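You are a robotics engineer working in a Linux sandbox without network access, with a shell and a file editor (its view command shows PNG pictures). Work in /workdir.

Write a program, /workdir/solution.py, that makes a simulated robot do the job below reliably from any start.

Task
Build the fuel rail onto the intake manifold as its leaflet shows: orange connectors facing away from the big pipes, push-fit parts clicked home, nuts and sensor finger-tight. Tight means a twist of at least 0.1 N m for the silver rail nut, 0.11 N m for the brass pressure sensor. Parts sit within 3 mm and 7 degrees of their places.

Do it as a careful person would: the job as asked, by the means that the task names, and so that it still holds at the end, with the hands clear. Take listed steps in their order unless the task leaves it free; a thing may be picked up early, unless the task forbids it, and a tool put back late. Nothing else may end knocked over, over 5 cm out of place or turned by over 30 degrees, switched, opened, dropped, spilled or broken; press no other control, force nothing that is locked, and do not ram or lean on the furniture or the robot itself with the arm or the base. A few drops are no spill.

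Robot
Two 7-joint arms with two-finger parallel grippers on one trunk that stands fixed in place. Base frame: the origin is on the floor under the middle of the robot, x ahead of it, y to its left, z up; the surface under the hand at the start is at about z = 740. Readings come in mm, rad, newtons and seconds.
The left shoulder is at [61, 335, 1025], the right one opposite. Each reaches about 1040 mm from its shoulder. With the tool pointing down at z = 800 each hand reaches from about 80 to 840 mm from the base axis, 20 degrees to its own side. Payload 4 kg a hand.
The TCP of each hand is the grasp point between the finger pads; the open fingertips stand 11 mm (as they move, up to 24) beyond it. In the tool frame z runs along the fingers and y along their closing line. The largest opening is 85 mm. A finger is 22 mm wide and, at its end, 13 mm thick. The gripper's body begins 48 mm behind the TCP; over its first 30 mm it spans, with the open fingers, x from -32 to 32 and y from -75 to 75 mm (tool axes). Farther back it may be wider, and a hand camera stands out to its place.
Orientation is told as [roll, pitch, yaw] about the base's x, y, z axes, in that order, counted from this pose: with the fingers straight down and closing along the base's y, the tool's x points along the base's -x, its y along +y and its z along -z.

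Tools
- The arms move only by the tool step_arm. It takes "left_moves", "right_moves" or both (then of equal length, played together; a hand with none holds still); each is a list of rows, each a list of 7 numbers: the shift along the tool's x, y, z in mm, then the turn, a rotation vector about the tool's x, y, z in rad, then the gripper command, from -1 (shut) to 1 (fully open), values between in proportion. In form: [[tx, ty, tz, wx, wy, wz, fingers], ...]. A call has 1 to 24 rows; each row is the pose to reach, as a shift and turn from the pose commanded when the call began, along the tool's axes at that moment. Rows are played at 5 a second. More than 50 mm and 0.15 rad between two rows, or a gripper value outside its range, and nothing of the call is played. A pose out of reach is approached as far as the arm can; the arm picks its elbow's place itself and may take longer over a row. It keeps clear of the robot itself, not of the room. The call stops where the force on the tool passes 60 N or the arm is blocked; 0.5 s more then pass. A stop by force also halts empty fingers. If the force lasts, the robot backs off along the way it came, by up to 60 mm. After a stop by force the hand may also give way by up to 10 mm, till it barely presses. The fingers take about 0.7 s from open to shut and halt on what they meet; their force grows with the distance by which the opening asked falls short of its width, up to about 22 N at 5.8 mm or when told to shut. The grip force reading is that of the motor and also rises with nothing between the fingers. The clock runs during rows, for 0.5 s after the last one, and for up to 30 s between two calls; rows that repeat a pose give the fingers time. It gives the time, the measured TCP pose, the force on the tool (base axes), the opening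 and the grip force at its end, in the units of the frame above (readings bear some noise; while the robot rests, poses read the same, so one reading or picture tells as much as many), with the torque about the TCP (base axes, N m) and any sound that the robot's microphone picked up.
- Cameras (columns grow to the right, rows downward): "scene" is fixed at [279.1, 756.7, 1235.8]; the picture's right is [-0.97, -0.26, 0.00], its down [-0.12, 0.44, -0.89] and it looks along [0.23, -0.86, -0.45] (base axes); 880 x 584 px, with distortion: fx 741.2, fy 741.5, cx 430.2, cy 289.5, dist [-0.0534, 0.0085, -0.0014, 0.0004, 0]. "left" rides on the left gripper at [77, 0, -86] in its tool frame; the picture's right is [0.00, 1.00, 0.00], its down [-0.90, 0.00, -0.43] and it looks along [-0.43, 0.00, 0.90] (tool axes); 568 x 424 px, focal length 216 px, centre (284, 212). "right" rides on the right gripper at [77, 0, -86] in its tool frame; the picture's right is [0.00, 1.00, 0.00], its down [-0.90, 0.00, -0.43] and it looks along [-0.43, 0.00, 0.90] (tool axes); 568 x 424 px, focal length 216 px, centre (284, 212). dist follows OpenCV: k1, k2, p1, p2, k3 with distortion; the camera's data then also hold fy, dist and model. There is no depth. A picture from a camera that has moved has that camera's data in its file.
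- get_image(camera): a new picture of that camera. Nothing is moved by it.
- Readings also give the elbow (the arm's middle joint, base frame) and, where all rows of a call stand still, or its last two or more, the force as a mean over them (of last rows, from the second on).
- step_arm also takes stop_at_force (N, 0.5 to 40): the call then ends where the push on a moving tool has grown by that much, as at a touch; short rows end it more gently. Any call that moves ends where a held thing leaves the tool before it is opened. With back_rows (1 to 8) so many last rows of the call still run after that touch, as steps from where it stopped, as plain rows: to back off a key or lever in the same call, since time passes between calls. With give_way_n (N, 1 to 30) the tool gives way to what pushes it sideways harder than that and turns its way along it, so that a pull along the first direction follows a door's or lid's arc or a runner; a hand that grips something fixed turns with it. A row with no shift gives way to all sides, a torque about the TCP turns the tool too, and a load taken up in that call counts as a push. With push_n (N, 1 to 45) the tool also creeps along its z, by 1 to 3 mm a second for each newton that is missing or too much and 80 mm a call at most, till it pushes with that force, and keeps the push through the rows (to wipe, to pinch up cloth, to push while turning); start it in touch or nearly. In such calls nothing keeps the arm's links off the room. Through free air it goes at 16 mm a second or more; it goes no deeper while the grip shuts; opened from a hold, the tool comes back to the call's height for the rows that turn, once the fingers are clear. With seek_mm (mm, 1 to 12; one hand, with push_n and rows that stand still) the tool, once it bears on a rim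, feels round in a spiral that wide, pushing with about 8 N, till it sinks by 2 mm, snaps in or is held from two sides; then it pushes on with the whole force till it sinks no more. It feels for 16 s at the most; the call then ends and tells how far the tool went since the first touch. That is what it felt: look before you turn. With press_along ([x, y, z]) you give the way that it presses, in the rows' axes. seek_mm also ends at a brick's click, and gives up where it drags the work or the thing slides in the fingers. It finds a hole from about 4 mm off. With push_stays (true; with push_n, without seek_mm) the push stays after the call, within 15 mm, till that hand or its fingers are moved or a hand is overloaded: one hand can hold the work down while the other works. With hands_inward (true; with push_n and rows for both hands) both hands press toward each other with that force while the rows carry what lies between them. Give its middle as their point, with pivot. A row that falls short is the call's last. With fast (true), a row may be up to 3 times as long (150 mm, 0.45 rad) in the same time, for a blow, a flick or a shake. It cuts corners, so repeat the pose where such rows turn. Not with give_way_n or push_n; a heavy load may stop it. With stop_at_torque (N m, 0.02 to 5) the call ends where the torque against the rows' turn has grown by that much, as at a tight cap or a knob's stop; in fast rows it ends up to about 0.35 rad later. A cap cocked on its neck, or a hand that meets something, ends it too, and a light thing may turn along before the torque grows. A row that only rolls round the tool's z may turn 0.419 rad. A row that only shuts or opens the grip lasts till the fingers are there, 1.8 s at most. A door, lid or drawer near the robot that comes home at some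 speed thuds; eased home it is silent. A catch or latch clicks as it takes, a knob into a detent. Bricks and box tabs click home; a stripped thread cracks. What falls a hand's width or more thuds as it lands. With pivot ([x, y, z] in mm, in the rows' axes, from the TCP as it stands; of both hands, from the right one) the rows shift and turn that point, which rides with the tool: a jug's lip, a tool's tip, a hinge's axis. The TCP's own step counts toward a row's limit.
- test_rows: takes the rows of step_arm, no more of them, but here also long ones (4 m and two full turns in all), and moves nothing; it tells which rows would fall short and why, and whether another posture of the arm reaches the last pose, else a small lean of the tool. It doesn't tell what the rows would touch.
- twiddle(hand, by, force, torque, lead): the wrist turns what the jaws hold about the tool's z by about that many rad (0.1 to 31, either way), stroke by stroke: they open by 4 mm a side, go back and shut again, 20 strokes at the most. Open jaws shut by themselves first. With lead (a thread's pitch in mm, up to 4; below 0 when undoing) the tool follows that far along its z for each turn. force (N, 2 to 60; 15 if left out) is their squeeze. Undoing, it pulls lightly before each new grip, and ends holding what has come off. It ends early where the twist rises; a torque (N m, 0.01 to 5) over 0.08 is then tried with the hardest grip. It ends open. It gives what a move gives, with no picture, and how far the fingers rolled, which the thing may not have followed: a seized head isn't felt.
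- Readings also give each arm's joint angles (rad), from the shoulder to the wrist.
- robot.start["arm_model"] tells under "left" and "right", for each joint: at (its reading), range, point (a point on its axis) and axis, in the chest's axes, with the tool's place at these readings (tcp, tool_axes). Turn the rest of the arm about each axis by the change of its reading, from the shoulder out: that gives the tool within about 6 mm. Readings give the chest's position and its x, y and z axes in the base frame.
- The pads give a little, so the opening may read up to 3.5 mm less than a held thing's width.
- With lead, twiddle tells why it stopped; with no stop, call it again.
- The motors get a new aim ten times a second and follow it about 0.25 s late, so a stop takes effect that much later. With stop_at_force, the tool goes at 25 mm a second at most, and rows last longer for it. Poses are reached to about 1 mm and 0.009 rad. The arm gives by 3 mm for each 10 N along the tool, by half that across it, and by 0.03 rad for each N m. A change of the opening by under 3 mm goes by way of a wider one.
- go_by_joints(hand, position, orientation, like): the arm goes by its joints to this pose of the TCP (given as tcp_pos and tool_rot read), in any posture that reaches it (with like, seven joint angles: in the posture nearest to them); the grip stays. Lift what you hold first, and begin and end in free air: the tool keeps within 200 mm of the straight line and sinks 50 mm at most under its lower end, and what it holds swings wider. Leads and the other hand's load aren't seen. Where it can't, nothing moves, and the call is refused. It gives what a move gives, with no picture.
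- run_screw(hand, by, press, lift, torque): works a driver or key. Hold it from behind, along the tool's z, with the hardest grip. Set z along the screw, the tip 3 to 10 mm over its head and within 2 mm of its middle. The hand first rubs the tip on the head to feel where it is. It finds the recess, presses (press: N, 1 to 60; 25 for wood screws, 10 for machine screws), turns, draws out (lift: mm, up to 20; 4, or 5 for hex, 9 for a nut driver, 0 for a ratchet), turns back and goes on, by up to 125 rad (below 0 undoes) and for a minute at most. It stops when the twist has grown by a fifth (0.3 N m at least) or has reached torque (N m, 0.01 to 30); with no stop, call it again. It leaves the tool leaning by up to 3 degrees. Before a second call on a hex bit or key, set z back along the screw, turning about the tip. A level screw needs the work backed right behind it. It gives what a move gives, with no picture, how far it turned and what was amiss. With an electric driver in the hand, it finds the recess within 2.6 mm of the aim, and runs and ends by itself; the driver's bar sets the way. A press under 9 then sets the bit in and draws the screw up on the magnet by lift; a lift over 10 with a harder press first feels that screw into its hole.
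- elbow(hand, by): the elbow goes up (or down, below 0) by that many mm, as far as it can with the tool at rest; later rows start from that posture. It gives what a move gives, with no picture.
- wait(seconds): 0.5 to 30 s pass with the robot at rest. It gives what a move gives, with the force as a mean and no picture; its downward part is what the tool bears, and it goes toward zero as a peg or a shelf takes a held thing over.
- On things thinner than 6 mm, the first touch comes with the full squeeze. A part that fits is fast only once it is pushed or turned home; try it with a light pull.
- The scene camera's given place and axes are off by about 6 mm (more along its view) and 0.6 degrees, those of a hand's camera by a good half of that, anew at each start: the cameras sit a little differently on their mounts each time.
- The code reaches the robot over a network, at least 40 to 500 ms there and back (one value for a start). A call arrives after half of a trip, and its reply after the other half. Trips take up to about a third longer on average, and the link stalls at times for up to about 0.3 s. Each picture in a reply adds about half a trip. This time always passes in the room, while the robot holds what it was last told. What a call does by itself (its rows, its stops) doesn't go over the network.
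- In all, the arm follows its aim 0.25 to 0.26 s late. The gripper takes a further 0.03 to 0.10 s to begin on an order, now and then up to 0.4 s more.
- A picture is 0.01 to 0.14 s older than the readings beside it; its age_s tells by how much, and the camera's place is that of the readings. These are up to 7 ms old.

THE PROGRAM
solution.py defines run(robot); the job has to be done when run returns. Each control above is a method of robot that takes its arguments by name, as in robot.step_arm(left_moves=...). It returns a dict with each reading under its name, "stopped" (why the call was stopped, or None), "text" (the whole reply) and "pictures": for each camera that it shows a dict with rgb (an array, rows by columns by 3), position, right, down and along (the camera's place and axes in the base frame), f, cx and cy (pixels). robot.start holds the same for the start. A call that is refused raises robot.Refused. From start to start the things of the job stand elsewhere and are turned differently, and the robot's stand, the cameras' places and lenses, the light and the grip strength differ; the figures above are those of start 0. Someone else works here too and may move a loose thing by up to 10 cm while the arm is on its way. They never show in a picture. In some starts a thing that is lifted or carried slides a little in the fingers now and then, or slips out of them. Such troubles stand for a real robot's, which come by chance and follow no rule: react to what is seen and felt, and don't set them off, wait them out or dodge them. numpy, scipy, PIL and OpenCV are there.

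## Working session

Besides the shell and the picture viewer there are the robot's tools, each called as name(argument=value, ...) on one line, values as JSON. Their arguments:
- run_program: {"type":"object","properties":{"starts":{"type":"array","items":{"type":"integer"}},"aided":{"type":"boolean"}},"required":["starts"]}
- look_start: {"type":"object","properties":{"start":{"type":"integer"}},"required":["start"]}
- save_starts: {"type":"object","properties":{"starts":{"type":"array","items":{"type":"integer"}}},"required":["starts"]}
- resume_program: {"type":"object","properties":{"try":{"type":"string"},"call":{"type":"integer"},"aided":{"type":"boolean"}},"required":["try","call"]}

Start 0 reads:
t: 0.0
left_tcp_pos: [535.3, 93.0, 988.2]
left_tool_rot: [0.0, 0.0, 0.0]
left_contact_force: [0.0, 0.0, 0.1]
left_moment: [-0.01, 0.03, 0.0]
left_gripper_width: 85.0
left_gripper_force: 0.0
left_joint angles: [0.201, 0.621, -0.482, 1.248, 0.281, 1.337, 2.473]
left_elbow: [299.4, 289.5, 1371.0]
right_tcp_pos: [481.2, -252.9, 990.2]
right_tool_rot: [0.0, 0.0, 0.0]
right_contact_force: [0.6, 0.0, -0.2]
right_moment: [0.03, 0.0, 0.0]
right_gripper_width: 85.4
right_gripper_force: 0.0
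right_joint angles: [-0.482, 0.529, -1.023, 1.611, 0.468, 1.267, 2.519]
right_elbow: [242.5, -432.6, 1391.2]
chest position: [-0.0, 0.1, 1024.9]
chest axes: [[1.0, 0.0004, 0.0], [-0.0004, 1.0, 0.0], [0.0, 0.0, 1.0]]
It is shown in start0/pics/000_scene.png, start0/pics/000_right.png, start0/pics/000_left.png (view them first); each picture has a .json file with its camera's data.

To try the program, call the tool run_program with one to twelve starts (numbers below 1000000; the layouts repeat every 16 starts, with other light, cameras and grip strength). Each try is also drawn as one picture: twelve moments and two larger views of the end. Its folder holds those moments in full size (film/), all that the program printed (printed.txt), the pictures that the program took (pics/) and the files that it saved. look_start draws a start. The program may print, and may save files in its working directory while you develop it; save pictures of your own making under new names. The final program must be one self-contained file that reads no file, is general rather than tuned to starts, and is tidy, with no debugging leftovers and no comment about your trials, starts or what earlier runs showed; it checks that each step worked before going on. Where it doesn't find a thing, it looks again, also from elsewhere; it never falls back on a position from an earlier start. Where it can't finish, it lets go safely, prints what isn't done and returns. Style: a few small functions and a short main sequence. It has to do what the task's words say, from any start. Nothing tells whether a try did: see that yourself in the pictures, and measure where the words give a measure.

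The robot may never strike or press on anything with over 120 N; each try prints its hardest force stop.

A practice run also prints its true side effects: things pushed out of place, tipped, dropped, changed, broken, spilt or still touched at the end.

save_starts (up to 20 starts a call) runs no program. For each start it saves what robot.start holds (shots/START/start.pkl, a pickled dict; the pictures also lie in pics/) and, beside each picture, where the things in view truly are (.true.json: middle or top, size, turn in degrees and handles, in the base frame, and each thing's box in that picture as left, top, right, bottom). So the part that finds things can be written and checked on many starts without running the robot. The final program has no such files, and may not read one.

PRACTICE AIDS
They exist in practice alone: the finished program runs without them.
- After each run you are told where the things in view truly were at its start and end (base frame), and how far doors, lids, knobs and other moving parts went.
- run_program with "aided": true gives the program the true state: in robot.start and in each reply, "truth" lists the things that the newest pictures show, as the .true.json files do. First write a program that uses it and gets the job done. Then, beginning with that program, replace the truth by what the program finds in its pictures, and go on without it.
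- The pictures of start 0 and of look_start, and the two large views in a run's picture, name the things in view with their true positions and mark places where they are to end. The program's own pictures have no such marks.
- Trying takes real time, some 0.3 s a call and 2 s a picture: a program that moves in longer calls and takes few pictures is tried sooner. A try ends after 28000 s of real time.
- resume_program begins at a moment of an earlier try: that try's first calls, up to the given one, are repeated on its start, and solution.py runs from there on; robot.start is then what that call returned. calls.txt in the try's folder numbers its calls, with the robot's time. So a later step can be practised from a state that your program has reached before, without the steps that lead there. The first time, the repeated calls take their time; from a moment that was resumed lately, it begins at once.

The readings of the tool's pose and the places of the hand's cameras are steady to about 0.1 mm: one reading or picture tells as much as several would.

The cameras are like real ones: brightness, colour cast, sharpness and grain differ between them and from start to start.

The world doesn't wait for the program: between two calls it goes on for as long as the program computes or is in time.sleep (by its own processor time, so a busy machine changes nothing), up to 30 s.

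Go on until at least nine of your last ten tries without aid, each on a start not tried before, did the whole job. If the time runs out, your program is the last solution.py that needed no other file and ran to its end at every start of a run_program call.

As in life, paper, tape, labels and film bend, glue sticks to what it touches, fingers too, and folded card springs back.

```bash
cd /workdir; ls -laR . | head -50; cat start0/pics/*.json; nproc; free -g; python3 -c "import cv2, scipy, numpy; print(cv2.__version__, scipy.__version__, numpy.__version__)"
```

```text
.:
total 16
drwxr-xr-x  4 agent agent 4096 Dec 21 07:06 .
drwxr-xr-x 22 root  root  4096 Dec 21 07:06 ..
drwxr-xr-x  2 agent agent 4096 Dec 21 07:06 pics
drwxr-xr-x  3 agent agent 4096 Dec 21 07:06 start0

./pics:
total 8
drwxr-xr-x 2 agent agent 4096 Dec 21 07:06 .
drwxr-xr-x 4 agent agent 4096 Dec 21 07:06 ..

./start0:
total 12
drwxr-xr-x 3 agent agent 4096 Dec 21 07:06 .
drwxr-xr-x 4 agent agent 4096 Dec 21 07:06 ..
drwxr-xr-x 2 agent agent 4096 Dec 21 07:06 pics

./start0/pics:
total 1436
drwxr-xr-x 2 agent agent   4096 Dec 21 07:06 .
drwxr-xr-x 3 agent agent   4096 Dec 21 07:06 ..
-rw-r--r-- 1 agent agent    191 Jan  1  1970 000_left.json
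-rw-r--r-- 1 agent agent 345578 Jan  1  1970 000_left.png
-rw-r--r-- 1 agent agent    194 Jan  1  1970 000_right.json
-rw-r--r-- 1 agent agent 379036 Jan  1  1970 000_right.png
-rw-r--r-- 1 agent agent    276 Jan  1  1970 000_scene.json
-rw-r--r-- 1 agent agent 719560 Jan  1  1970 000_scene.png
{"position": [458.5, 93.0, 1074.5], "right": [-0.0019, 1.0, 0.0002], "down": [0.9032, 0.0016, 0.4293], "along": [0.4293, 0.001, -0.9032], "f": 216.1, "cx": 284.0, "cy": 212.0, "age_s": 0.046}{"position": [404.5, -252.4, 1076.3], "right": [-0.0016, 1.0, 0.0008], "down": [0.9029, 0.0011, 0.4298], "along": [0.4298, 0.0014, -0.9029], "f": 216.1, "cx": 284.0, "cy": 212.0, "age_s": 0.017}{"position": [279.1, 756.7, 1235.8], "right": [-0.9657, -0.2597, 0.0], "down": [-0.1174, 0.4366, -0.8919], "along": [0.2317, -0.8613, -0.4522], "f": 741.2, "cx": 430.2, "cy": 289.5, "fy": 741.5, "dist": [-0.0534, 0.0085, -0.0014, 0.0004, 0], "model": "radial", "age_s": 0.107}2
               total        used        free      shared  buff/cache   available
Mem:               3           0           3           0           0           3
Swap:              0           0           0
4.12.0 1.16.1 2.3.5
```

View /workdir/start0/pics/000_scene.png

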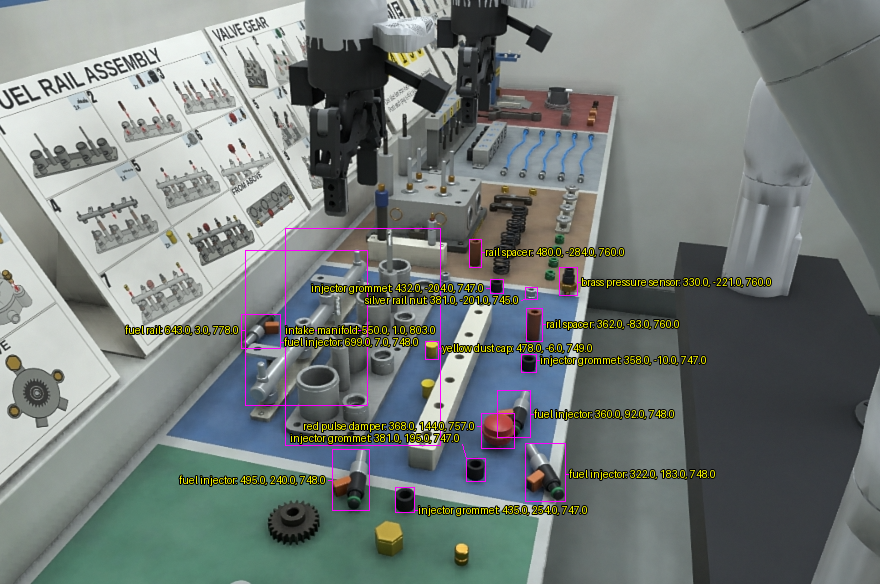

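View /workdir/start0/pics/000_right.png

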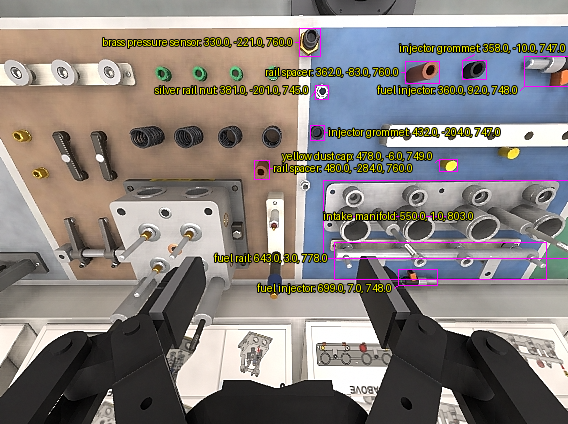

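View /workdir/start0/pics/000_left.png

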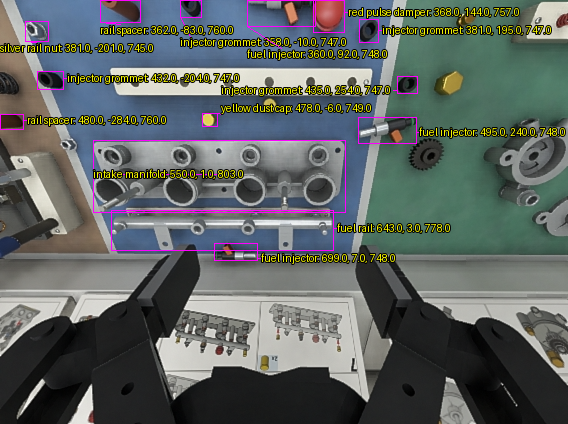

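save_starts(starts=[0,1,2,3,4,5,6,7,8,9,10,11,12,13,14,15])

```text
shots/0: start.pkl, pics/000_scene.true.json, pics/000_right.true.json, pics/000_left.true.json
shots/1: start.pkl, pics/000_scene.true.json, pics/000_right.true.json, pics/000_left.true.json
shots/2: start.pkl, pics/000_scene.true.json, pics/000_right.true.json, pics/000_left.true.json
shots/3: start.pkl, pics/000_scene.true.json, pics/000_right.true.json, pics/000_left.true.json
shots/4: start.pkl, pics/000_scene.true.json, pics/000_right.true.json, pics/000_left.true.json
shots/5: start.pkl, pics/000_scene.true.json, pics/000_right.true.json, pics/000_left.true.json
shots/6: start.pkl, pics/000_scene.true.json, pics/000_right.true.json, pics/000_left.true.json
shots/7: start.pkl, pics/000_scene.true.json, pics/000_right.true.json, pics/000_left.true.json
shots/8: start.pkl, pics/000_scene.true.json, pics/000_right.true.json, pics/000_left.true.json
shots/9: start.pkl, pics/000_scene.true.json, pics/000_right.true.json, pics/000_left.true.json
shots/10: start.pkl, pics/000_scene.true.json, pics/000_right.true.json, pics/000_left.true.json
shots/11: start.pkl, pics/000_scene.true.json, pics/000_right.true.json, pics/000_left.true.json
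shots/12: start.pkl, pics/000_scene.true.json, pics/000_right.true.json, pics/000_left.true.json
shots/13: start.pkl, pics/000_scene.true.json, pics/000_right.true.json, pics/000_left.true.json
shots/14: start.pkl, pics/000_scene.true.json, pics/000_right.true.json, pics/000_left.true.json
shots/15: start.pkl, pics/000_scene.true.json, pics/000_right.true.json, pics/000_left.true.json
```

look_start(start=1)

```text
t: 0.0
left_tcp_pos: [461.4, 424.7, 1049.0]
left_tool_rot: [0.0, 0.0, 0.0]
left_contact_force: [-0.3, 0.2, 0.8]
left_moment: [0.01, -0.01, 0.0]
left_gripper_width: 85.1
left_gripper_force: 0.1
left_joint angles: [0.225, 0.278, 0.613, 1.566, -0.162, 1.349, -2.737]
left_elbow: [174.3, 310.2, 1429.3]
right_tcp_pos: [376.0, -11.5, 1088.1]
right_tool_rot: [0.0, 0.0, 0.0]
right_contact_force: [0.2, 0.2, 0.0]
right_moment: [-0.03, 0.01, 0.01]
right_gripper_width: 85.2
right_gripper_force: 0.0
right_joint angles: [0.777, 0.328, -0.014, 1.325, 0.005, 1.489, 2.351]
right_elbow: [161.3, -242.1, 1421.7]
chest position: [-0.0, 0.1, 1024.7]
chest axes: [[1.0, 0.0, 0.0], [0.0, 1.0, 0.0], [0.0, 0.0, 1.0]]
pictures: runs/002_start1/pics/000_scene.png, runs/002_start1/pics/000_right.png, runs/002_start1/pics/000_left.png
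```

```bash
cd /workdir; python3 -c "
import json
d=json.load(open('shots/0/pics/000_scene.true.json'))
print(type(d))
for t in (d if isinstance(d,list) else d.items()): print(t)
import pickle
s=pickle.load(open('shots/0/start.pkl','rb'))
for k,v in s.items():
    if k!='pictures': print(k, v)
"; ls shots/0/pics
```

```text
<class 'dict'>
('time_s', 0.0)
('things', [{'name': 'intake manifold', 'centre': [550.0, 1.0, 803.0], 'size': [368.0, 88.0, 126.0], 'yaw': -90.0, 'tilt': 0, 'foot_top_z': [740.0, 866.0], 'box': [285, 228, 440, 445]}, {'name': 'fuel rail', 'centre': [643.0, 3.0, 778.0], 'size': [336.0, 56.0, 52.0], 'yaw': -90.0, 'tilt': 0, 'foot_top_z': [752.0, 804.0], 'box': [245, 250, 367, 405]}, {'name': 'injector grommet', 'centre': [381.0, 195.0, 747.0], 'size': [18.0, 17.0, 15.0], 'yaw': 130.0, 'tilt': 0, 'foot_top_z': [740.0, 755.0], 'box': [466, 458, 485, 481]}, {'name': 'injector grommet', 'centre': [358.0, -10.0, 747.0], 'size': [18.0, 17.0, 15.0], 'yaw': -179.0, 'tilt': 0, 'foot_top_z': [740.0, 755.0], 'box': [521, 354, 536, 372]}, {'name': 'injector grommet', 'centre': [432.0, -204.0, 747.0], 'size': [18.0, 17.0, 15.0], 'yaw': 174.0, 'tilt': 0, 'foot_top_z': [740.0, 755.0], 'box': [490, 279, 503, 293]}, {'name': 'injector grommet', 'centre': [435.0, 254.0, 747.0], 'size': [18.0, 17.0, 15.0], 'yaw': 137.0, 'tilt': 0, 'foot_top_z': [740.0, 755.0], 'box': [395, 487, 414, 512]}, {'name': 'rail spacer', 'centre': [362.0, -83.0, 760.0], 'size': [18.0, 18.0, 40.0], 'yaw': -148.0, 'tilt': 0, 'foot_top_z': [740.0, 780.0], 'box': [526, 308, 542, 341]}, {'name': 'rail spacer', 'centre': [480.0, -284.0, 760.0], 'size': [18.0, 18.0, 40.0], 'yaw': -66.0, 'tilt': 0, 'foot_top_z': [740.0, 780.0], 'box': [469, 239, 481, 267]}, {'name': 'brass pressure sensor', 'centre': [330.0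, -221.0, 760.0], 'size': [22.0, 25.0, 41.0], 'yaw': 144.0, 'tilt': 0, 'foot_top_z': [740.0, 781.0], 'box': [559, 267, 577, 295]}, {'name': 'red pulse damper', 'centre': [368.0, 144.0, 757.0], 'size': [34.0, 34.0, 33.0], 'yaw': -89.0, 'tilt': 0, 'foot_top_z': [740.0, 773.0], 'box': [481, 413, 514, 448]}, {'name': 'fuel injector', 'centre': [360.0, 92.0, 748.0], 'size': [17.0, 32.0, 76.0], 'yaw': 178.0, 'tilt': 90, 'foot_top_z': [738.0, 758.0], 'box': [497, 390, 530, 437]}, {'name': 'fuel injector', 'centre': [495.0, 240.0, 748.0], 'size': [17.0, 32.0, 76.0], 'yaw': -167.0, 'tilt': 90, 'foot_top_z': [739.0, 758.0], 'box': [332, 449, 369, 510]}, {'name': 'fuel injector', 'centre': [322.0, 183.0, 748.0], 'size': [17.0, 32.0, 76.0], 'yaw': -150.0, 'tilt': 90, 'foot_top_z': [739.0, 758.0], 'box': [525, 443, 565, 501]}, {'name': 'fuel injector', 'centre': [699.0, 7.0, 748.0], 'size': [17.0, 32.0, 76.0], 'yaw': 0.0, 'tilt': 90, 'foot_top_z': [739.0, 758.0], 'box': [241, 314, 280, 348]}, {'name': 'silver rail nut', 'centre': [381.0, -201.0, 745.0], 'size': [17.0, 17.0, 11.0], 'yaw': 9.0, 'tilt': 0, 'foot_top_z': [740.0, 751.0], 'box': [525, 287, 537, 299]}, {'name': 'yellow dust cap', 'centre': [478.0, -6.0, 749.0], 'size': [16.0, 16.0, 18.0], 'yaw': 65.0, 'tilt': 0, 'foot_top_z': [740.0, 758.0], 'box': [425, 341, 438, 359]}])
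stopped None
text t: 0.0
left_tcp_pos: [535.3, 93.0, 988.2]
left_tool_rot: [0.0, 0.0, 0.0]
left_contact_force: [0.0, 0.0, 0.1]
left_moment: [-0.01, 0.03, 0.0]
left_gripper_width: 85.0
left_gripper_force: 0.0
left_joint angles: [0.201, 0.621, -0.482, 1.248, 0.281, 1.337, 2.473]
left_elbow: [299.4, 289.5, 1371.0]
right_tcp_pos: [481.2, -252.9, 990.2]
right_tool_rot: [0.0, 0.0, 0.0]
right_contact_force: [0.6, 0.0, -0.2]
right_moment: [0.03, 0.0, 0.0]
right_gripper_width: 85.4
right_gripper_force: 0.0
right_joint angles: [-0.482, 0.529, -1.023, 1.611, 0.468, 1.267, 2.519]
right_elbow: [242.5, -432.6, 1391.2]
chest position: [-0.0, 0.1, 1024.9]
chest axes: [[1.0, 0.0004, 0.0], [-0.0004, 1.0, 0.0], [0.0, 0.0, 1.0]]
t 0.0
left_tcp_pos [535.3, 93.0, 988.2]
left_tool_rot [0.0, 0.0, 0.0]
left_contact_force [0.0, 0.0, 0.1]
left_moment [-0.01, 0.03, 0.0]
left_gripper_width 85.0
left_gripper_force 0.0
left_joint angles [0.201, 0.621, -0.482, 1.248, 0.281, 1.337, 2.473]
left_elbow [299.4, 289.5, 1371.0]
right_tcp_pos [481.2, -252.9, 990.2]
right_tool_rot [0.0, 0.0, 0.0]
right_contact_force [0.6, 0.0, -0.2]
right_moment [0.03, 0.0, 0.0]
right_gripper_width 85.4
right_gripper_force 0.0
right_joint angles [-0.482, 0.529, -1.023, 1.611, 0.468, 1.267, 2.519]
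right_elbow [242.5, -432.6, 1391.2]
chest position [-0.0, 0.1, 1024.9]
chest axes [[1.0, 0.0004, 0.0], [-0.0004, 1.0, 0.0], [0.0, 0.0, 1.0]]
arm_model {'left': {'at': [0.20054, 0.62169, -0.48084, 1.24704, 0.28047, 1.33762, 2.47296], 'range': [[-3.05433, 3.05433], [-2.19911, 2.19911], [-3.05433, 3.05433], [0.03491, 2.53073], [-3.05433, 3.05433], [-2.04204, 2.04204], [-3.05433, 3.05433]], 'point': [[60.0, 330.0, -128.4], [61.1, 335.3, 0.0], [182.4, 317.1, 171.0], [299.0, 287.6, 343.7], [454.7, 156.9, 297.3], [535.5, 92.9, 272.8], [535.4, 92.8, 105.4]], 'axis': [[0.0, 0.0, -1.0], [0.1993, 0.9799, 0.0], [0.5708, -0.1161, 0.8129], [0.5451, 0.7939, -0.2694], [0.7637, -0.6028, -0.231], [0.6196, 0.785, 0.0], [0.0, 0.0, -1.0]], 'slides': [False, False, False, False, False, False, False], 'tcp': [535.4, 92.8, -36.7], 'tool_axes': [[-1.0, -0.0005, 0.0], [-0.0005, 1.0, 0.0], [0.0, 0.0, -1.0]]}, 'right': {'at': [-0.48101, 0.52901, -1.02206, 1.61181, 0.4681, 1.26746, 2.51868], 'range': [[-3.05433, 3.05433], [-2.19911, 2.19911], [-3.05433, 3.05433], [0.03491, 2.53073], [-3.05433, 3.05433], [-2.04204, 2.04204], [-3.05433, 3.05433]], 'point': [[60.0, -330.0, -128.4], [57.5, -334.8, 0.0], [148.7, -389.6, 181.6], [240.2, -433.6, 366.0], [399.1, -312.3, 306.5], [481.1, -253.2, 274.9], [481.1, -253.0, 107.4]], 'axis': [[0.0, 0.0, 1.0], [0.4627, 0.8865, 0.0], [-0.4475, 0.2336, -0.8633], [-0.4115, 0.8032, 0.4306], [-0.775, -0.557, 0.2984], [-0.5836, 0.812, 0.0], [-0.0002, -0.0001, 1.0]], 'slides': [False, False, False, False, False, False, False], 'tcp': [481.1, -253.0, -34.6], 'tool_axes': [[-1.0, -0.0003, -0.0002], [-0.0003, 1.0, 0.0001], [0.0002, 0.0001, -1.0]]}}
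000_left.json
000_left.png
000_left.true.json
000_right.json
000_right.png
000_right.true.json
000_scene.json
000_scene.png
000_scene.true.json
```

View /workdir/runs/002_start1/pics/000_scene.png

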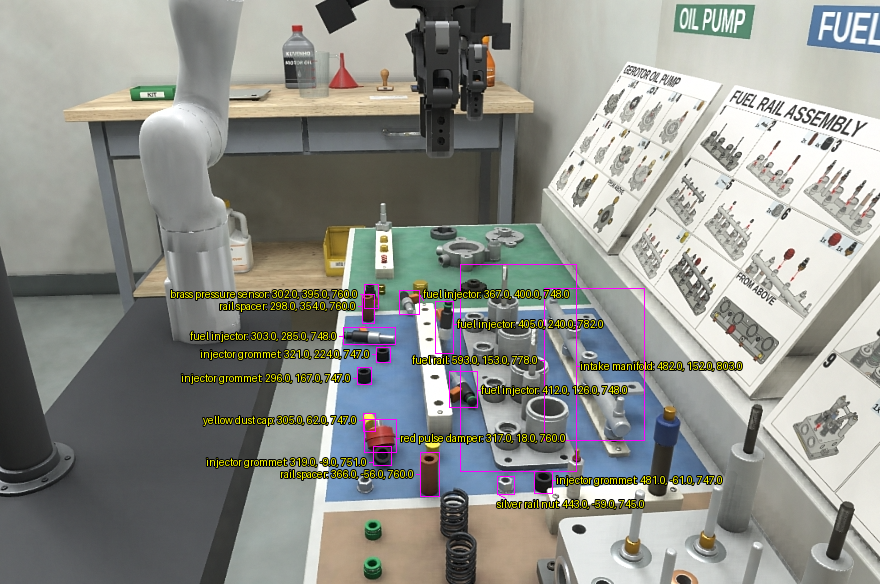

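```bash
cd /workdir; cat > dump.py <<'E'
import json,sys,glob,pickle
for s in map(int,sys.argv[1:]):
    seen={}
    for c in ['scene','left','right']:
        d=json.load(open(f'shots/{s}/pics/000_{c}.true.json'))
        for t in d['things']:
            k=(t['name'],tuple(t['centre']))
            seen.setdefault(k,[t,''])[1]+=c[0]
        extra=[k for k in d if k not in('time_s','things')]
        if extra: print(extra)
    st=pickle.load(open(f'shots/{s}/start.pkl','rb'))
    print('START',s,'cam',st['pictures']['scene']['position'],'L',st['left_tcp_pos'],'R',st['right_tcp_pos'],st['chest position'])
    for k in sorted(seen):
        t,c=seen[k]
        ex={a:b for a,b in t.items() if a not in('name','centre','size','yaw','tilt','foot_top_z','box')}
        print('  ',t['name'][:14].ljust(14),[int(v) for v in t['centre']],'yaw',int(t['yaw']),'tilt',t['tilt'],[int(v) for v in t['foot_top_z']],c,ex or '')
E
python3 dump.py 0 1 2 3 4 5
```

```text
START 0 cam [ 279.1  756.7 1235.8] L [535.3, 93.0, 988.2] R [481.2, -252.9, 990.2] [-0.0, 0.1, 1024.9]
   brass pressure [330, -221, 760] yaw 144 tilt 0 [740, 781] slr 
   fuel injector  [322, 183, 748] yaw -150 tilt 90 [739, 758] slr 
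   fuel injector  [360, 92, 748] yaw 178 tilt 90 [738, 758] slr 
   fuel injector  [495, 240, 748] yaw -167 tilt 90 [739, 758] slr 
   fuel injector  [699, 7, 748] yaw 0 tilt 90 [739, 758] slr 
   fuel rail      [643, 3, 778] yaw -90 tilt 0 [752, 804] slr 
   injector gromm [358, -10, 747] yaw -179 tilt 0 [740, 755] slr 
   injector gromm [381, 195, 747] yaw 130 tilt 0 [740, 755] slr 
   injector gromm [432, -204, 747] yaw 174 tilt 0 [740, 755] slr 
   injector gromm [435, 254, 747] yaw 137 tilt 0 [740, 755] slr 
   intake manifol [550, 1, 803] yaw -90 tilt 0 [740, 866] slr 
   rail spacer    [362, -83, 760] yaw -148 tilt 0 [740, 780] slr 
   rail spacer    [480, -284, 760] yaw -66 tilt 0 [740, 780] slr 
   red pulse damp [368, 144, 757] yaw -89 tilt 0 [740, 773] slr 
   silver rail nu [381, -201, 745] yaw 9 tilt 0 [740, 751] slr 
   yellow dust ca [478, -6, 749] yaw 65 tilt 0 [740, 758] slr 
START 1 cam [ 333.6 -606.9 1187.4] L [461.4, 424.7, 1049.0] R [376.0, -11.5, 1088.1] [-0.0, 0.1, 1024.7]
   brass pressure [302, 395, 760] yaw -173 tilt 0 [740, 781] slr 
   fuel injector  [303, 285, 748] yaw -103 tilt 90 [739, 758] slr 
   fuel injector  [367, 400, 748] yaw -172 tilt 90 [739, 758] slr 
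   fuel injector  [405, 240, 782] yaw -160 tilt 6 [743, 821] slr 
   fuel injector  [412, 126, 748] yaw 14 tilt 90 [739, 758] slr 
   fuel rail      [593, 153, 778] yaw -90 tilt 0 [752, 804] slr 
   injector gromm [296, 167, 747] yaw 128 tilt 0 [740, 755] slr 
   injector gromm [319, -9, 751] yaw -169 tilt 44 [740, 762] slr 
   injector gromm [321, 224, 747] yaw 59 tilt 0 [740, 755] slr 
   injector gromm [481, -61, 747] yaw -80 tilt 0 [740, 755] slr 
   intake manifol [482, 152, 803] yaw -90 tilt 0 [740, 866] slr 
   rail spacer    [298, 354, 760] yaw -10 tilt 0 [740, 780] slr 
   rail spacer    [366, -56, 760] yaw -111 tilt 0 [740, 780] slr 
   red pulse damp [317, 18, 760] yaw -1 tilt 135 [734, 786] slr 
   silver rail nu [443, -59, 745] yaw -140 tilt 0 [740, 751] slr 
   yellow dust ca [305, 62, 747] yaw -166 tilt 86 [737, 757] slr 
START 2 cam [ 183.4 -740.9 1211.5] L [511.3, 183.9, 984.2] R [507.3, -195.0, 1028.0] [-0.0, -0.1, 1024.8]
   brass pressure [374, -165, 760] yaw 127 tilt 0 [740, 781] slr 
   fuel injector  [315, -37, 748] yaw 21 tilt 90 [739, 758] slr 
   fuel injector  [346, 239, 748] yaw 37 tilt 90 [739, 758] slr 
   fuel injector  [426, 254, 754] yaw -16 tilt 90 [736, 772] slr 
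   fuel injector  [445, 221, 748] yaw 177 tilt 90 [738, 758] slr 
   fuel rail      [618, 30, 766] yaw 99 tilt 0 [740, 792] slr 
   injector gromm [263, 264, 747] yaw -78 tilt 0 [740, 755] slr 
   injector gromm [275, 194, 747] yaw -7 tilt 0 [740, 755] slr 
   injector gromm [286, 76, 747] yaw -175 tilt 0 [740, 755] slr 
   injector gromm [295, 118, 747] yaw 153 tilt 0 [740, 755] slr 
   intake manifol [487, -1, 803] yaw -90 tilt 0 [740, 866] slr 
   rail spacer    [282, -198, 760] yaw -95 tilt 0 [740, 780] slr 
   rail spacer    [336, 136, 760] yaw 66 tilt 0 [740, 780] slr 
   red pulse damp [272, 135, 757] yaw 47 tilt 0 [740, 773] slr 
   silver rail nu [324, -168, 745] yaw 17 tilt 0 [740, 751] slr 
   yellow dust ca [441, -248, 749] yaw -28 tilt 0 [740, 758] slr 
START 3 cam [ 232.6  863.7 1165.3] L [423.3, 179.8, 1067.6] R [516.7, -168.0, 986.4] [-0.3, -0.1, 1024.6]
   brass pressure [415, -138, 760] yaw -135 tilt 0 [740, 781] slr 
   fuel injector  [362, 203, 748] yaw -89 tilt 90 [738, 758] slr 
   fuel injector  [408, 47, 748] yaw 166 tilt 90 [739, 758] slr 
   fuel injector  [442, 293, 748] yaw -4 tilt 90 [739, 758] slr 
   fuel injector  [536, 309, 748] yaw 104 tilt 90 [740, 757] slr 
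   fuel rail      [706, 136, 766] yaw 92 tilt 0 [740, 792] slr 
   injector gromm [364, 353, 747] yaw -40 tilt 0 [740, 755] slr 
   injector gromm [389, 134, 747] yaw -170 tilt 0 [740, 755] slr 
   injector gromm [459, 365, 747] yaw 95 tilt 0 [740, 755] slr 
   injector gromm [557, 333, 748] yaw 153 tilt 1 [740, 755] slr 
   intake manifol [582, 103, 803] yaw -90 tilt 0 [740, 866] slr 
   rail spacer    [533, -143, 760] yaw 29 tilt 0 [740, 780] slr 
   rail spacer    [576, -112, 760] yaw -164 tilt 0 [740, 780] slr 
   red pulse damp [455, -68, 757] yaw 54 tilt 0 [740, 773] slr 
   silver rail nu [653, 96, 745] yaw -36 tilt 0 [740, 751] slr 
   yellow dust ca [401, -25, 749] yaw -22 tilt 0 [740, 758] slr 
START 4 cam [ 206.2 -642.1 1107.8] L [484.8, 244.9, 1046.2] R [440.9, -130.0, 1088.1] [0.1, -0.1, 1024.6]
   brass pressure [379, 4, 760] yaw 58 tilt 0 [740, 781] slr 
   fuel injector  [432, 122, 748] yaw -113 tilt 90 [739, 758] slr 
   fuel injector  [438, 234, 751] yaw -32 tilt 69 [722, 779] slr 
   fuel injector  [570, 342, 748] yaw -88 tilt 90 [739, 758] slr 
   fuel injector  [668, 357, 748] yaw 2 tilt 90 [739, 758] slr 
   fuel rail      [696, 128, 766] yaw 89 tilt 0 [740, 792] slr 
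   injector gromm [381, 223, 747] yaw -32 tilt 0 [740, 755] slr 
   injector gromm [398, 179, 747] yaw -178 tilt 0 [740, 755] slr 
   injector gromm [431, 3, 747] yaw 109 tilt 0 [740, 755] slr 
   injector gromm [470, 329, 747] yaw 147 tilt 0 [740, 755] slr 
   intake manifol [594, 85, 803] yaw -91 tilt 0 [740, 866] slr 
   rail spacer    [391, 48, 760] yaw -134 tilt 0 [740, 780] slr 
   rail spacer    [498, -84, 760] yaw -124 tilt 0 [740, 780] slr 
   red pulse damp [404, -99, 756] yaw 110 tilt 180 [740, 773] slr 
   silver rail nu [451, -88, 745] yaw 25 tilt 0 [740, 751] slr 
   yellow dust ca [442, 197, 747] yaw 163 tilt 86 [737, 757] slr 
START 5 cam [  90.5 -612.2 1242.5] L [482.3, 250.2, 1021.2] R [448.0, -102.5, 1089.1] [-0.0, 0.1, 1024.6]
   brass pressure [409, -80, 760] yaw -116 tilt 0 [740, 781] slr 
   fuel injector  [345, 287, 748] yaw -145 tilt 90 [738, 758] slr 
   fuel injector  [362, 303, 748] yaw 58 tilt 90 [739, 758] slr 
   fuel injector  [367, -19, 748] yaw -80 tilt 90 [739, 758] slr 
   fuel injector  [607, 299, 748] yaw -124 tilt 90 [739, 758] slr 
   fuel rail      [643, 53, 778] yaw -90 tilt 0 [752, 804] slr 
   injector gromm [315, 176, 747] yaw -155 tilt 0 [740, 755] slr 
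   injector gromm [331, 35, 747] yaw 65 tilt 0 [740, 755] slr 
   injector gromm [347, -167, 747] yaw -51 tilt 0 [740, 755] slr 
   injector gromm [478, 302, 747] yaw -100 tilt 0 [740, 755] slr 
   intake manifol [532, 52, 803] yaw -90 tilt 0 [740, 866] slr 
   rail spacer    [334, -123, 760] yaw -100 tilt 0 [740, 780] slr 
   rail spacer    [381, 131, 760] yaw -60 tilt 0 [740, 780] slr 
   red pulse damp [375, 192, 757] yaw 110 tilt 0 [740, 773] slr 
   silver rail nu [406, -158, 745] yaw 55 tilt 0 [740, 751] slr 
   yellow dust ca [512, -158, 749] yaw 1 tilt 0 [740, 758] slr 
```

```bash
cd /workdir; python3 -c "
import cv2,numpy as np
for k,ss in enumerate([[2,3,4,5],[6,7,8,9],[10,11,12,13],[14,15,0,1]]):
    ims=[cv2.imread(f'shots/{s}/pics/000_scene.png') for s in ss]
    print([i.shape for i in ims])
    ims=[cv2.resize(i,(880,584)) for i in ims]
    cv2.imwrite(f'pics/sc{k}.png',np.vstack([np.hstack(ims[:2]),np.hstack(ims[2:])]))
"
```

```text
[(584, 880, 3), (584, 880, 3), (584, 880, 3), (584, 880, 3)]
[(584, 880, 3), (584, 880, 3), (584, 880, 3), (584, 880, 3)]
[(584, 880, 3), (584, 880, 3), (584, 880, 3), (584, 880, 3)]
[(584, 880, 3), (584, 880, 3), (584, 880, 3), (584, 880, 3)]
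```

View /workdir/pics/sc0.png

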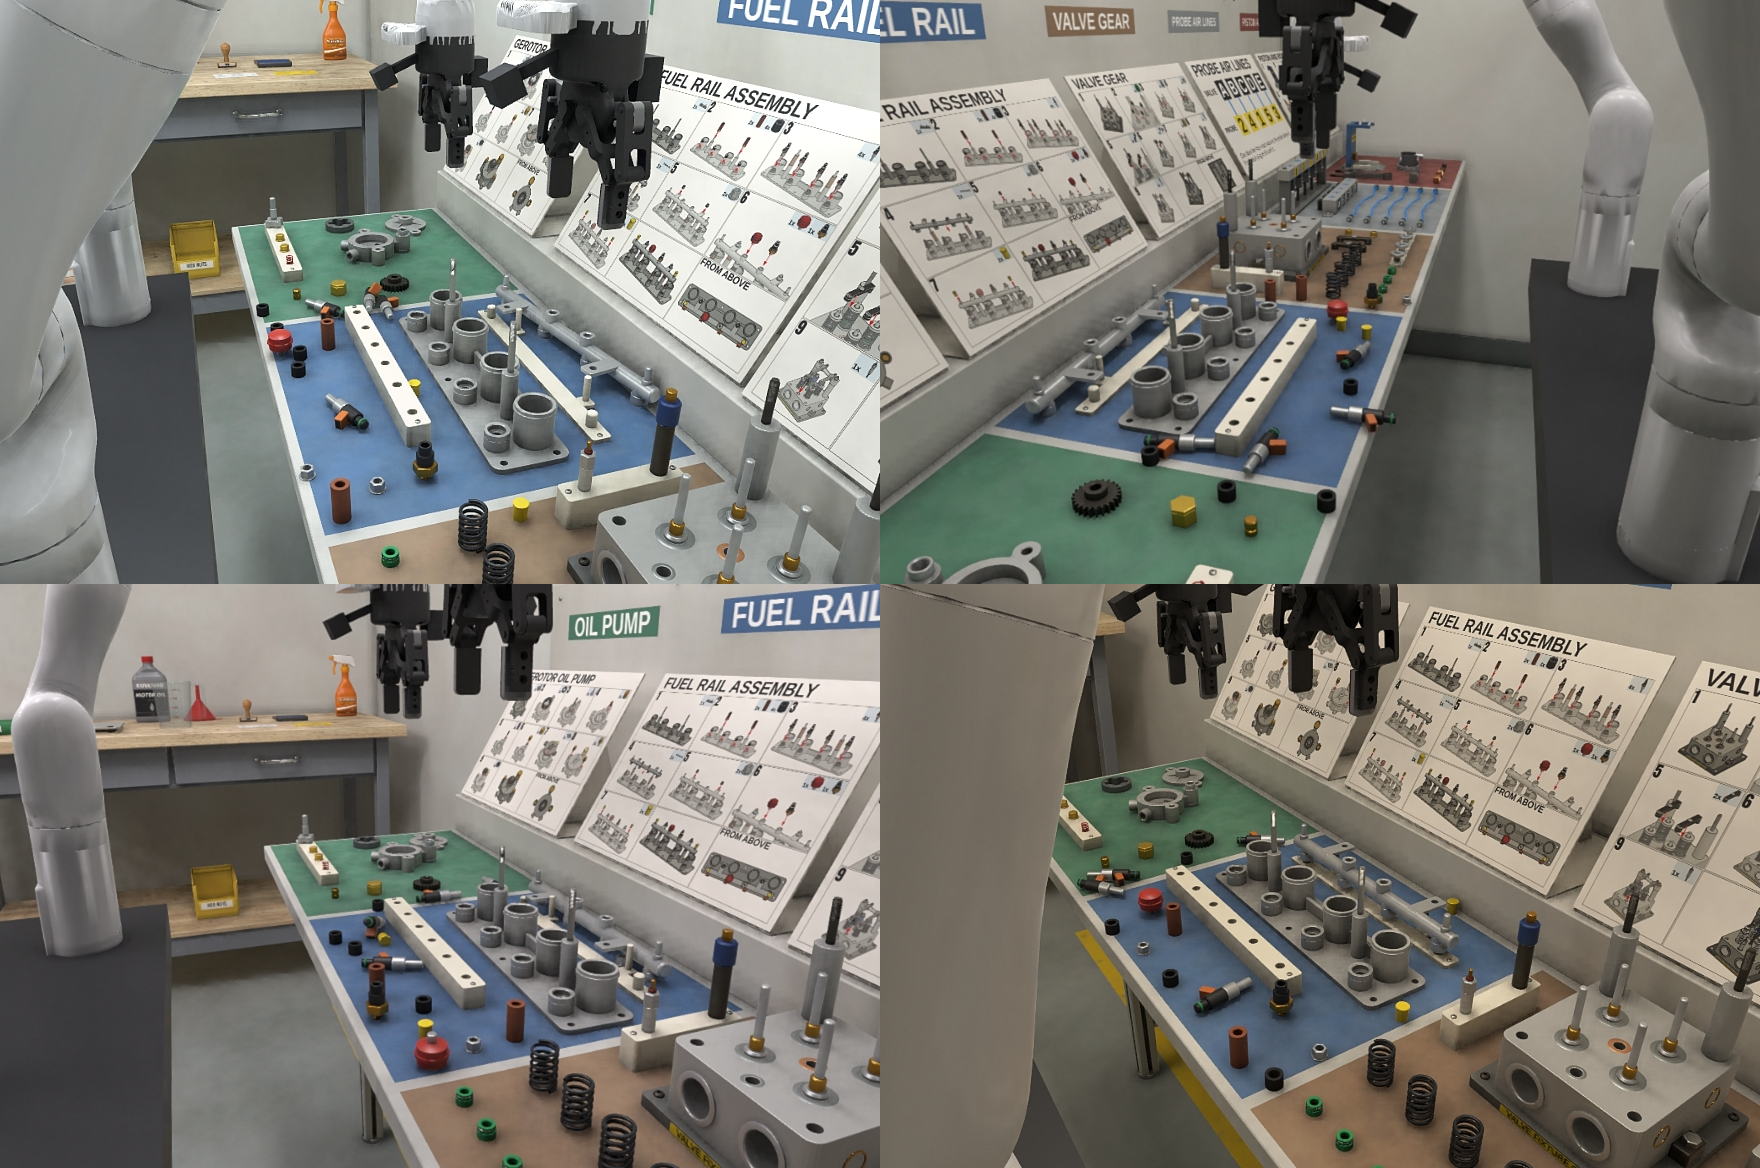

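```bash
cd /workdir; python3 dump.py 6 7 8 9 10 11 12 13 14 15 | sed 's/ slr//; s/tilt 0 //; s/injector gromm/grom/; s/  */ /g'
```

```text
START 6 cam [ 280. -704.2 1228.3] L [526.4, 363.7, 1046.5] R [451.3, -88.5, 1047.5] [0.1, 0.2, 1024.9]
 brass pressure [400, -130, 760] yaw 151 [740, 781] 
 fuel injector [315, 137, 748] yaw -101 tilt 90 [738, 758] 
 fuel injector [351, 275, 748] yaw 68 tilt 90 [738, 758] 
 fuel injector [366, 324, 748] yaw 97 tilt 90 [739, 758] 
 fuel injector [382, 135, 748] yaw 53 tilt 90 [738, 758] 
 fuel rail [643, 53, 778] yaw -90 [752, 804] 
 grom [322, 59, 747] yaw -39 [740, 755] 
 grom [388, 62, 747] yaw 77 [740, 755] 
 grom [492, -195, 747] yaw -127 [740, 755] 
 grom [600, 279, 747] yaw 150 [740, 755] 
 intake manifol [529, 57, 803] yaw 83 [740, 866] 
 rail spacer [335, -64, 760] yaw -71 [740, 780] 
 rail spacer [352, -134, 760] yaw 139 [740, 780] 
 red pulse damp [325, 99, 756] yaw -46 tilt 180 [740, 773] 
 silver rail nu [366, 0, 745] yaw 98 [740, 751] 
 yellow dust ca [708, -23, 749] yaw 15 [740, 758] 
START 7 cam [ 178.5 -786. 1074.1] L [474.8, 264.5, 1055.9] R [440.0, -133.7, 1081.9] [0.1, -0.1, 1024.9]
 brass pressure [378, 113, 760] yaw -6 [740, 781] 
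 fuel injector [390, 14, 748] yaw 74 tilt 90 [738, 758] 
 fuel injector [403, 239, 748] yaw 44 tilt 90 [738, 758] 
 fuel injector [414, 88, 751] yaw 165 tilt 98 [736, 766] 
 fuel injector [444, -185, 748] yaw -17 tilt 90 [739, 758] 
 fuel rail [693, -47, 778] yaw -90 [752, 804] 
 grom [377, -110, 747] yaw -55 [740, 755] 
 grom [381, -231, 747] yaw 45 [740, 755] 
 grom [513, -193, 747] yaw -21 [740, 755] 
 grom [604, 177, 747] yaw 169 [740, 755] 
 intake manifol [595, -34, 803] yaw -92 [740, 866] 
 rail spacer [376, -23, 760] yaw 170 [740, 780] 
 rail spacer [461, 17, 760] yaw 141 [740, 780] 
 red pulse damp [436, -35, 757] yaw -143 [740, 773] 
 silver rail nu [379, 80, 745] yaw 75 [740, 751] 
 yellow dust ca [439, -265, 749] yaw -119 [740, 758] 
START 8 cam [ 78.2 -626.1 1117.5] L [505.7, 454.0, 1034.5] R [456.1, -59.5, 1001.8] [0.1, 0.2, 1024.6]
 brass pressure [267, 53, 760] yaw -138 [740, 781] 
 fuel injector [269, 121, 748] yaw -91 tilt 90 [739, 758] 
 fuel injector [306, 136, 748] yaw -116 tilt 90 [739, 758] 
 fuel injector [308, 331, 748] yaw 105 tilt 90 [739, 758] 
 fuel injector [379, 334, 748] yaw 40 tilt 90 [739, 758] 
 fuel rail [593, 103, 778] yaw -90 [752, 804] 
 grom [275, 282, 747] yaw -45 [740, 755] 
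 grom [336, -10, 747] yaw -70 [740, 755] 
 grom [411, 114, 747] yaw 134 [740, 755] 
 grom [525, 296, 747] yaw 46 [740, 755] 
 intake manifol [491, 52, 803] yaw 92 [740, 866] 
 rail spacer [325, 230, 760] yaw -144 [740, 780] 
 rail spacer [510, 335, 760] yaw 105 [740, 780] 
 red pulse damp [419, 225, 755] yaw 54 tilt 80 [732, 778] 
 silver rail nu [657, 5, 745] yaw 160 [740, 751] 
 yellow dust ca [342, -135, 749] yaw -12 [740, 758] 
START 9 cam [ 377.9 834.9 1178.5] L [492.8, 228.7, 990.3] R [507.6, -193.6, 994.8] [0.1, 0.0, 1024.7]
 brass pressure [363, 193, 760] yaw -8 [740, 781] 
 fuel injector [324, 253, 748] yaw 116 tilt 90 [738, 758] 
 fuel injector [401, 51, 748] yaw -142 tilt 90 [739, 758] 
 fuel injector [465, 294, 748] yaw -3 tilt 90 [739, 758] 
 fuel injector [485, 48, 749] yaw 0 tilt 79 [729, 769] 
 fuel rail [643, 53, 778] yaw -90 [752, 804] 
 grom [373, 122, 747] yaw -70 [740, 755] 
 grom [382, -41, 747] yaw -131 [740, 755] 
 grom [562, 256, 747] yaw 96 [740, 755] 
 grom [591, 307, 747] yaw 36 [740, 755] 
 intake manifol [546, 42, 803] yaw -89 [740, 866] 
 rail spacer [420, 295, 760] yaw -172 [740, 780] 
 rail spacer [427, -99, 760] yaw -176 [740, 780] 
 red pulse damp [374, 41, 759] yaw 178 tilt 113 [731, 787] 
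 silver rail nu [339, -23, 745] yaw 148 [740, 751] 
 yellow dust ca [311, 193, 749] yaw -6 [740, 758] 
START 10 cam [ 333.5 828. 1210.7] L [506.0, 197.7, 1035.7] R [499.2, -215.7, 996.7] [-0.0, 0.0, 1024.9]
 brass pressure [465, -199, 760] yaw -90 [740, 781] 
 fuel injector [389, 81, 748] yaw 125 tilt 90 [739, 758] 
 fuel injector [401, -26, 748] yaw 90 tilt 90 [739, 758] 
 fuel injector [483, 308, 748] yaw 132 tilt 90 [739, 758] 
 fuel injector [540, 82, 755] yaw 72 tilt 90 [745, 765] 
 fuel rail [693, 3, 778] yaw -90 [752, 804] 
 grom [402, -179, 747] yaw -153 [740, 755] 
 grom [512, -20, 747] yaw 159 [740, 755] 
 grom [514, 65, 747] yaw 6 [740, 755] 
 grom [586, 248, 747] yaw 141 [740, 755] 
 intake manifol [590, -2, 803] yaw -88 [740, 866] 
 rail spacer [370, 224, 760] yaw -123 [740, 780] 
 rail spacer [446, 241, 760] yaw -73 [740, 780] 
 red pulse damp [437, -131, 757] yaw 167 [740, 773] 
 silver rail nu [438, 20, 745] yaw 161 [740, 751] 
 yellow dust ca [510, -162, 749] yaw 116 [740, 758] 
START 11 cam [ 292.4 -693.1 1170.2] L [499.0, 215.5, 1031.8] R [442.9, -123.8, 1043.3] [-0.0, 0.2, 1024.9]
 brass pressure [406, 11, 760] yaw -42 [740, 781] 
 fuel injector [322, -47, 748] yaw -66 tilt 90 [739, 758] 
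 fuel injector [329, 126, 748] yaw -127 tilt 90 [738, 758] 
 fuel injector [414, 351, 748] yaw -69 tilt 90 [739, 758] 
 fuel injector [457, 27, 782] yaw -176 tilt 6 [744, 821] 
 fuel rail [686, 55, 766] yaw -91 [740, 792] 
 grom [339, 25, 747] yaw 175 [740, 755] 
 grom [342, 257, 747] yaw -100 [740, 755] 
 grom [349, 214, 747] yaw 69 [740, 755] 
 grom [633, 301, 747] yaw 128 [740, 755] 
 intake manifol [532, 102, 803] yaw -90 [740, 866] 
 rail spacer [485, -124, 760] yaw -134 [740, 780] 
 rail spacer [596, -118, 760] yaw 136 [740, 780] 
 red pulse damp [407, -63, 757] yaw -123 [740, 773] 
 silver rail nu [391, -129, 745] yaw -107 [740, 751] 
 yellow dust ca [385, 60, 749] yaw 39 [740, 758] 
START 12 cam [ 17. 891.8 1059.8] L [486.0, 448.1, 1034.6] R [375.9, -13.6, 987.1] [-0.0, -0.0, 1024.7]
 brass pressure [344, -53, 760] yaw 11 [740, 781] 
 fuel injector [209, 86, 748] yaw -150 tilt 90 [738, 758] 
 fuel injector [253, 349, 748] yaw -63 tilt 90 [739, 758] 
 fuel injector [343, 336, 748] yaw 38 tilt 90 [738, 758] 
 fuel injector [429, 305, 749] yaw -120 tilt 94 [737, 761] 
 fuel rail [543, 103, 778] yaw -90 [752, 804] 
 grom [239, 307, 747] yaw -169 [740, 755] 
 grom [268, 141, 747] yaw -123 [740, 755] 
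 grom [276, 185, 747] yaw -129 [740, 755] 
 grom [360, 154, 747] yaw -92 [740, 755] 
 intake manifol [434, 86, 803] yaw -90 [740, 866] 
 rail spacer [283, 229, 760] yaw 84 [740, 780] 
 rail spacer [303, -40, 760] yaw 25 [740, 780] 
 red pulse damp [224, -83, 757] yaw 70 [740, 773] 
 silver rail nu [257, -21, 745] yaw -118 [740, 751] 
 yellow dust ca [214, -181, 749] yaw -48 [740, 758] 
START 13 cam [ 261.9 831.1 1148.2] L [523.1, 308.5, 991.8] R [516.2, -169.3, 1009.4] [-0.0, -0.0, 1024.8]
 brass pressure [636, -115, 751] yaw 143 tilt 100 [731, 770] 
 fuel injector [305, 135, 748] yaw 94 tilt 90 [738, 758] 
 fuel injector [336, 28, 748] yaw -110 tilt 90 [739, 758] 
 fuel injector [387, 140, 748] yaw 148 tilt 90 [739, 758] 
 fuel injector [494, 346, 748] yaw 77 tilt 90 [738, 758] 
 fuel rail [643, 103, 778] yaw -90 [752, 804] 
 grom [339, -118, 747] yaw 158 [740, 755] 
 grom [393, 296, 747] yaw -7 [740, 755] 
 grom [402, -71, 747] yaw -160 [740, 755] 
 grom [414, 348, 747] yaw 49 [740, 755] 
 intake manifol [529, 112, 803] yaw -91 [740, 866] 
 rail spacer [323, 364, 760] yaw 88 [740, 780] 
 rail spacer [353, -69, 760] yaw -40 [740, 780] 
 red pulse damp [322, 206, 757] yaw 17 [740, 773] 
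 silver rail nu [426, -114, 745] yaw 27 [740, 751] 
 yellow dust ca [596, -60, 747] yaw 19 tilt 86 [737, 757] 
START 14 cam [ 20.2 -1048.4 1331.7] L [443.5, 121.1, 1042.9] R [455.0, -297.0, 1031.6] [0.0, 0.2, 1025.0]
 brass pressure [344, -4, 760] yaw -154 [740, 781] 
 fuel injector [279, 152, 748] yaw 43 tilt 90 [738, 758] 
 fuel injector [292, -131, 748] yaw -60 tilt 90 [739, 758] 
 fuel injector [321, 190, 748] yaw 175 tilt 90 [739, 758] 
 fuel injector [333, 126, 748] yaw 18 tilt 90 [739, 758] 
 fuel rail [593, -47, 778] yaw -90 [752, 804] 
 grom [308, -204, 747] yaw -134 [740, 755] 
 grom [315, -63, 747] yaw 116 [740, 755] 
 grom [379, -256, 747] yaw -99 [740, 755] 
 grom [397, 197, 747] yaw -146 [740, 755] 
 intake manifol [477, -41, 803] yaw -92 [740, 866] 
 rail spacer [287, 13, 760] yaw -20 [740, 780] 
 rail spacer [318, -257, 760] yaw 17 [740, 780] 
 red pulse damp [288, 77, 757] yaw -104 [740, 773] 
 silver rail nu [397, -175, 745] yaw -112 [740, 751] 
 yellow dust ca [656, 77, 749] yaw 143 [740, 758] 
START 15 cam [ 308.7 800.1 1217. ] L [503.5, 204.5, 1007.4] R [476.1, -262.1, 1023.3] [-0.0, 0.1, 1024.8]
 brass pressure [376, -127, 760] yaw 121 [740, 781] 
 fuel injector [326, 78, 748] yaw 129 tilt 90 [739, 758] 
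 fuel injector [352, 252, 748] yaw 65 tilt 90 [739, 758] 
 fuel injector [386, 4, 752] yaw -21 tilt 71 [723, 780] 
 fuel injector [423, 236, 748] yaw -61 tilt 90 [738, 758] 
 fuel rail [688, -54, 766] yaw 91 [740, 792] 
 grom [316, 30, 747] yaw 106 [740, 755] 
 grom [338, 194, 747] yaw 178 [740, 755] 
 grom [360, -7, 748] yaw -8 [740, 755] 
 grom [381, 153, 747] yaw -162 [740, 755] 
 intake manifol [546, -28, 803] yaw -87 [740, 866] 
 rail spacer [422, -180, 760] yaw -81 [740, 780] 
 rail spacer [596, 251, 760] yaw -30 [740, 780] 
 red pulse damp [357, -234, 757] yaw 176 [740, 773] 
 silver rail nu [352, -59, 745] yaw -169 [740, 751] 
 yellow dust ca [460, -172, 749] yaw -118 [740, 758] 
```

```bash
cd /workdir; python3 -c "
import cv2,numpy as np
im=cv2.imread('shots/1/pics/000_scene.png')
a=cv2.imread('shots/2/pics/000_scene.png')
b=cv2.imread('shots/5/pics/000_scene.png')
src=np.float32([[1428-880,607-584],[1675-880,660-584],[1543-880,895-584],[1345-880,788-584]])
dst=np.float32([[0,0],[1200,0],[1200,900],[0,900]])
cv2.imwrite('pics/leaf.png',cv2.warpPerspective(b,cv2.getPerspectiveTransform(src,dst),(1200,900),flags=cv2.INTER_CUBIC))
"
```

```text
(no output)
```

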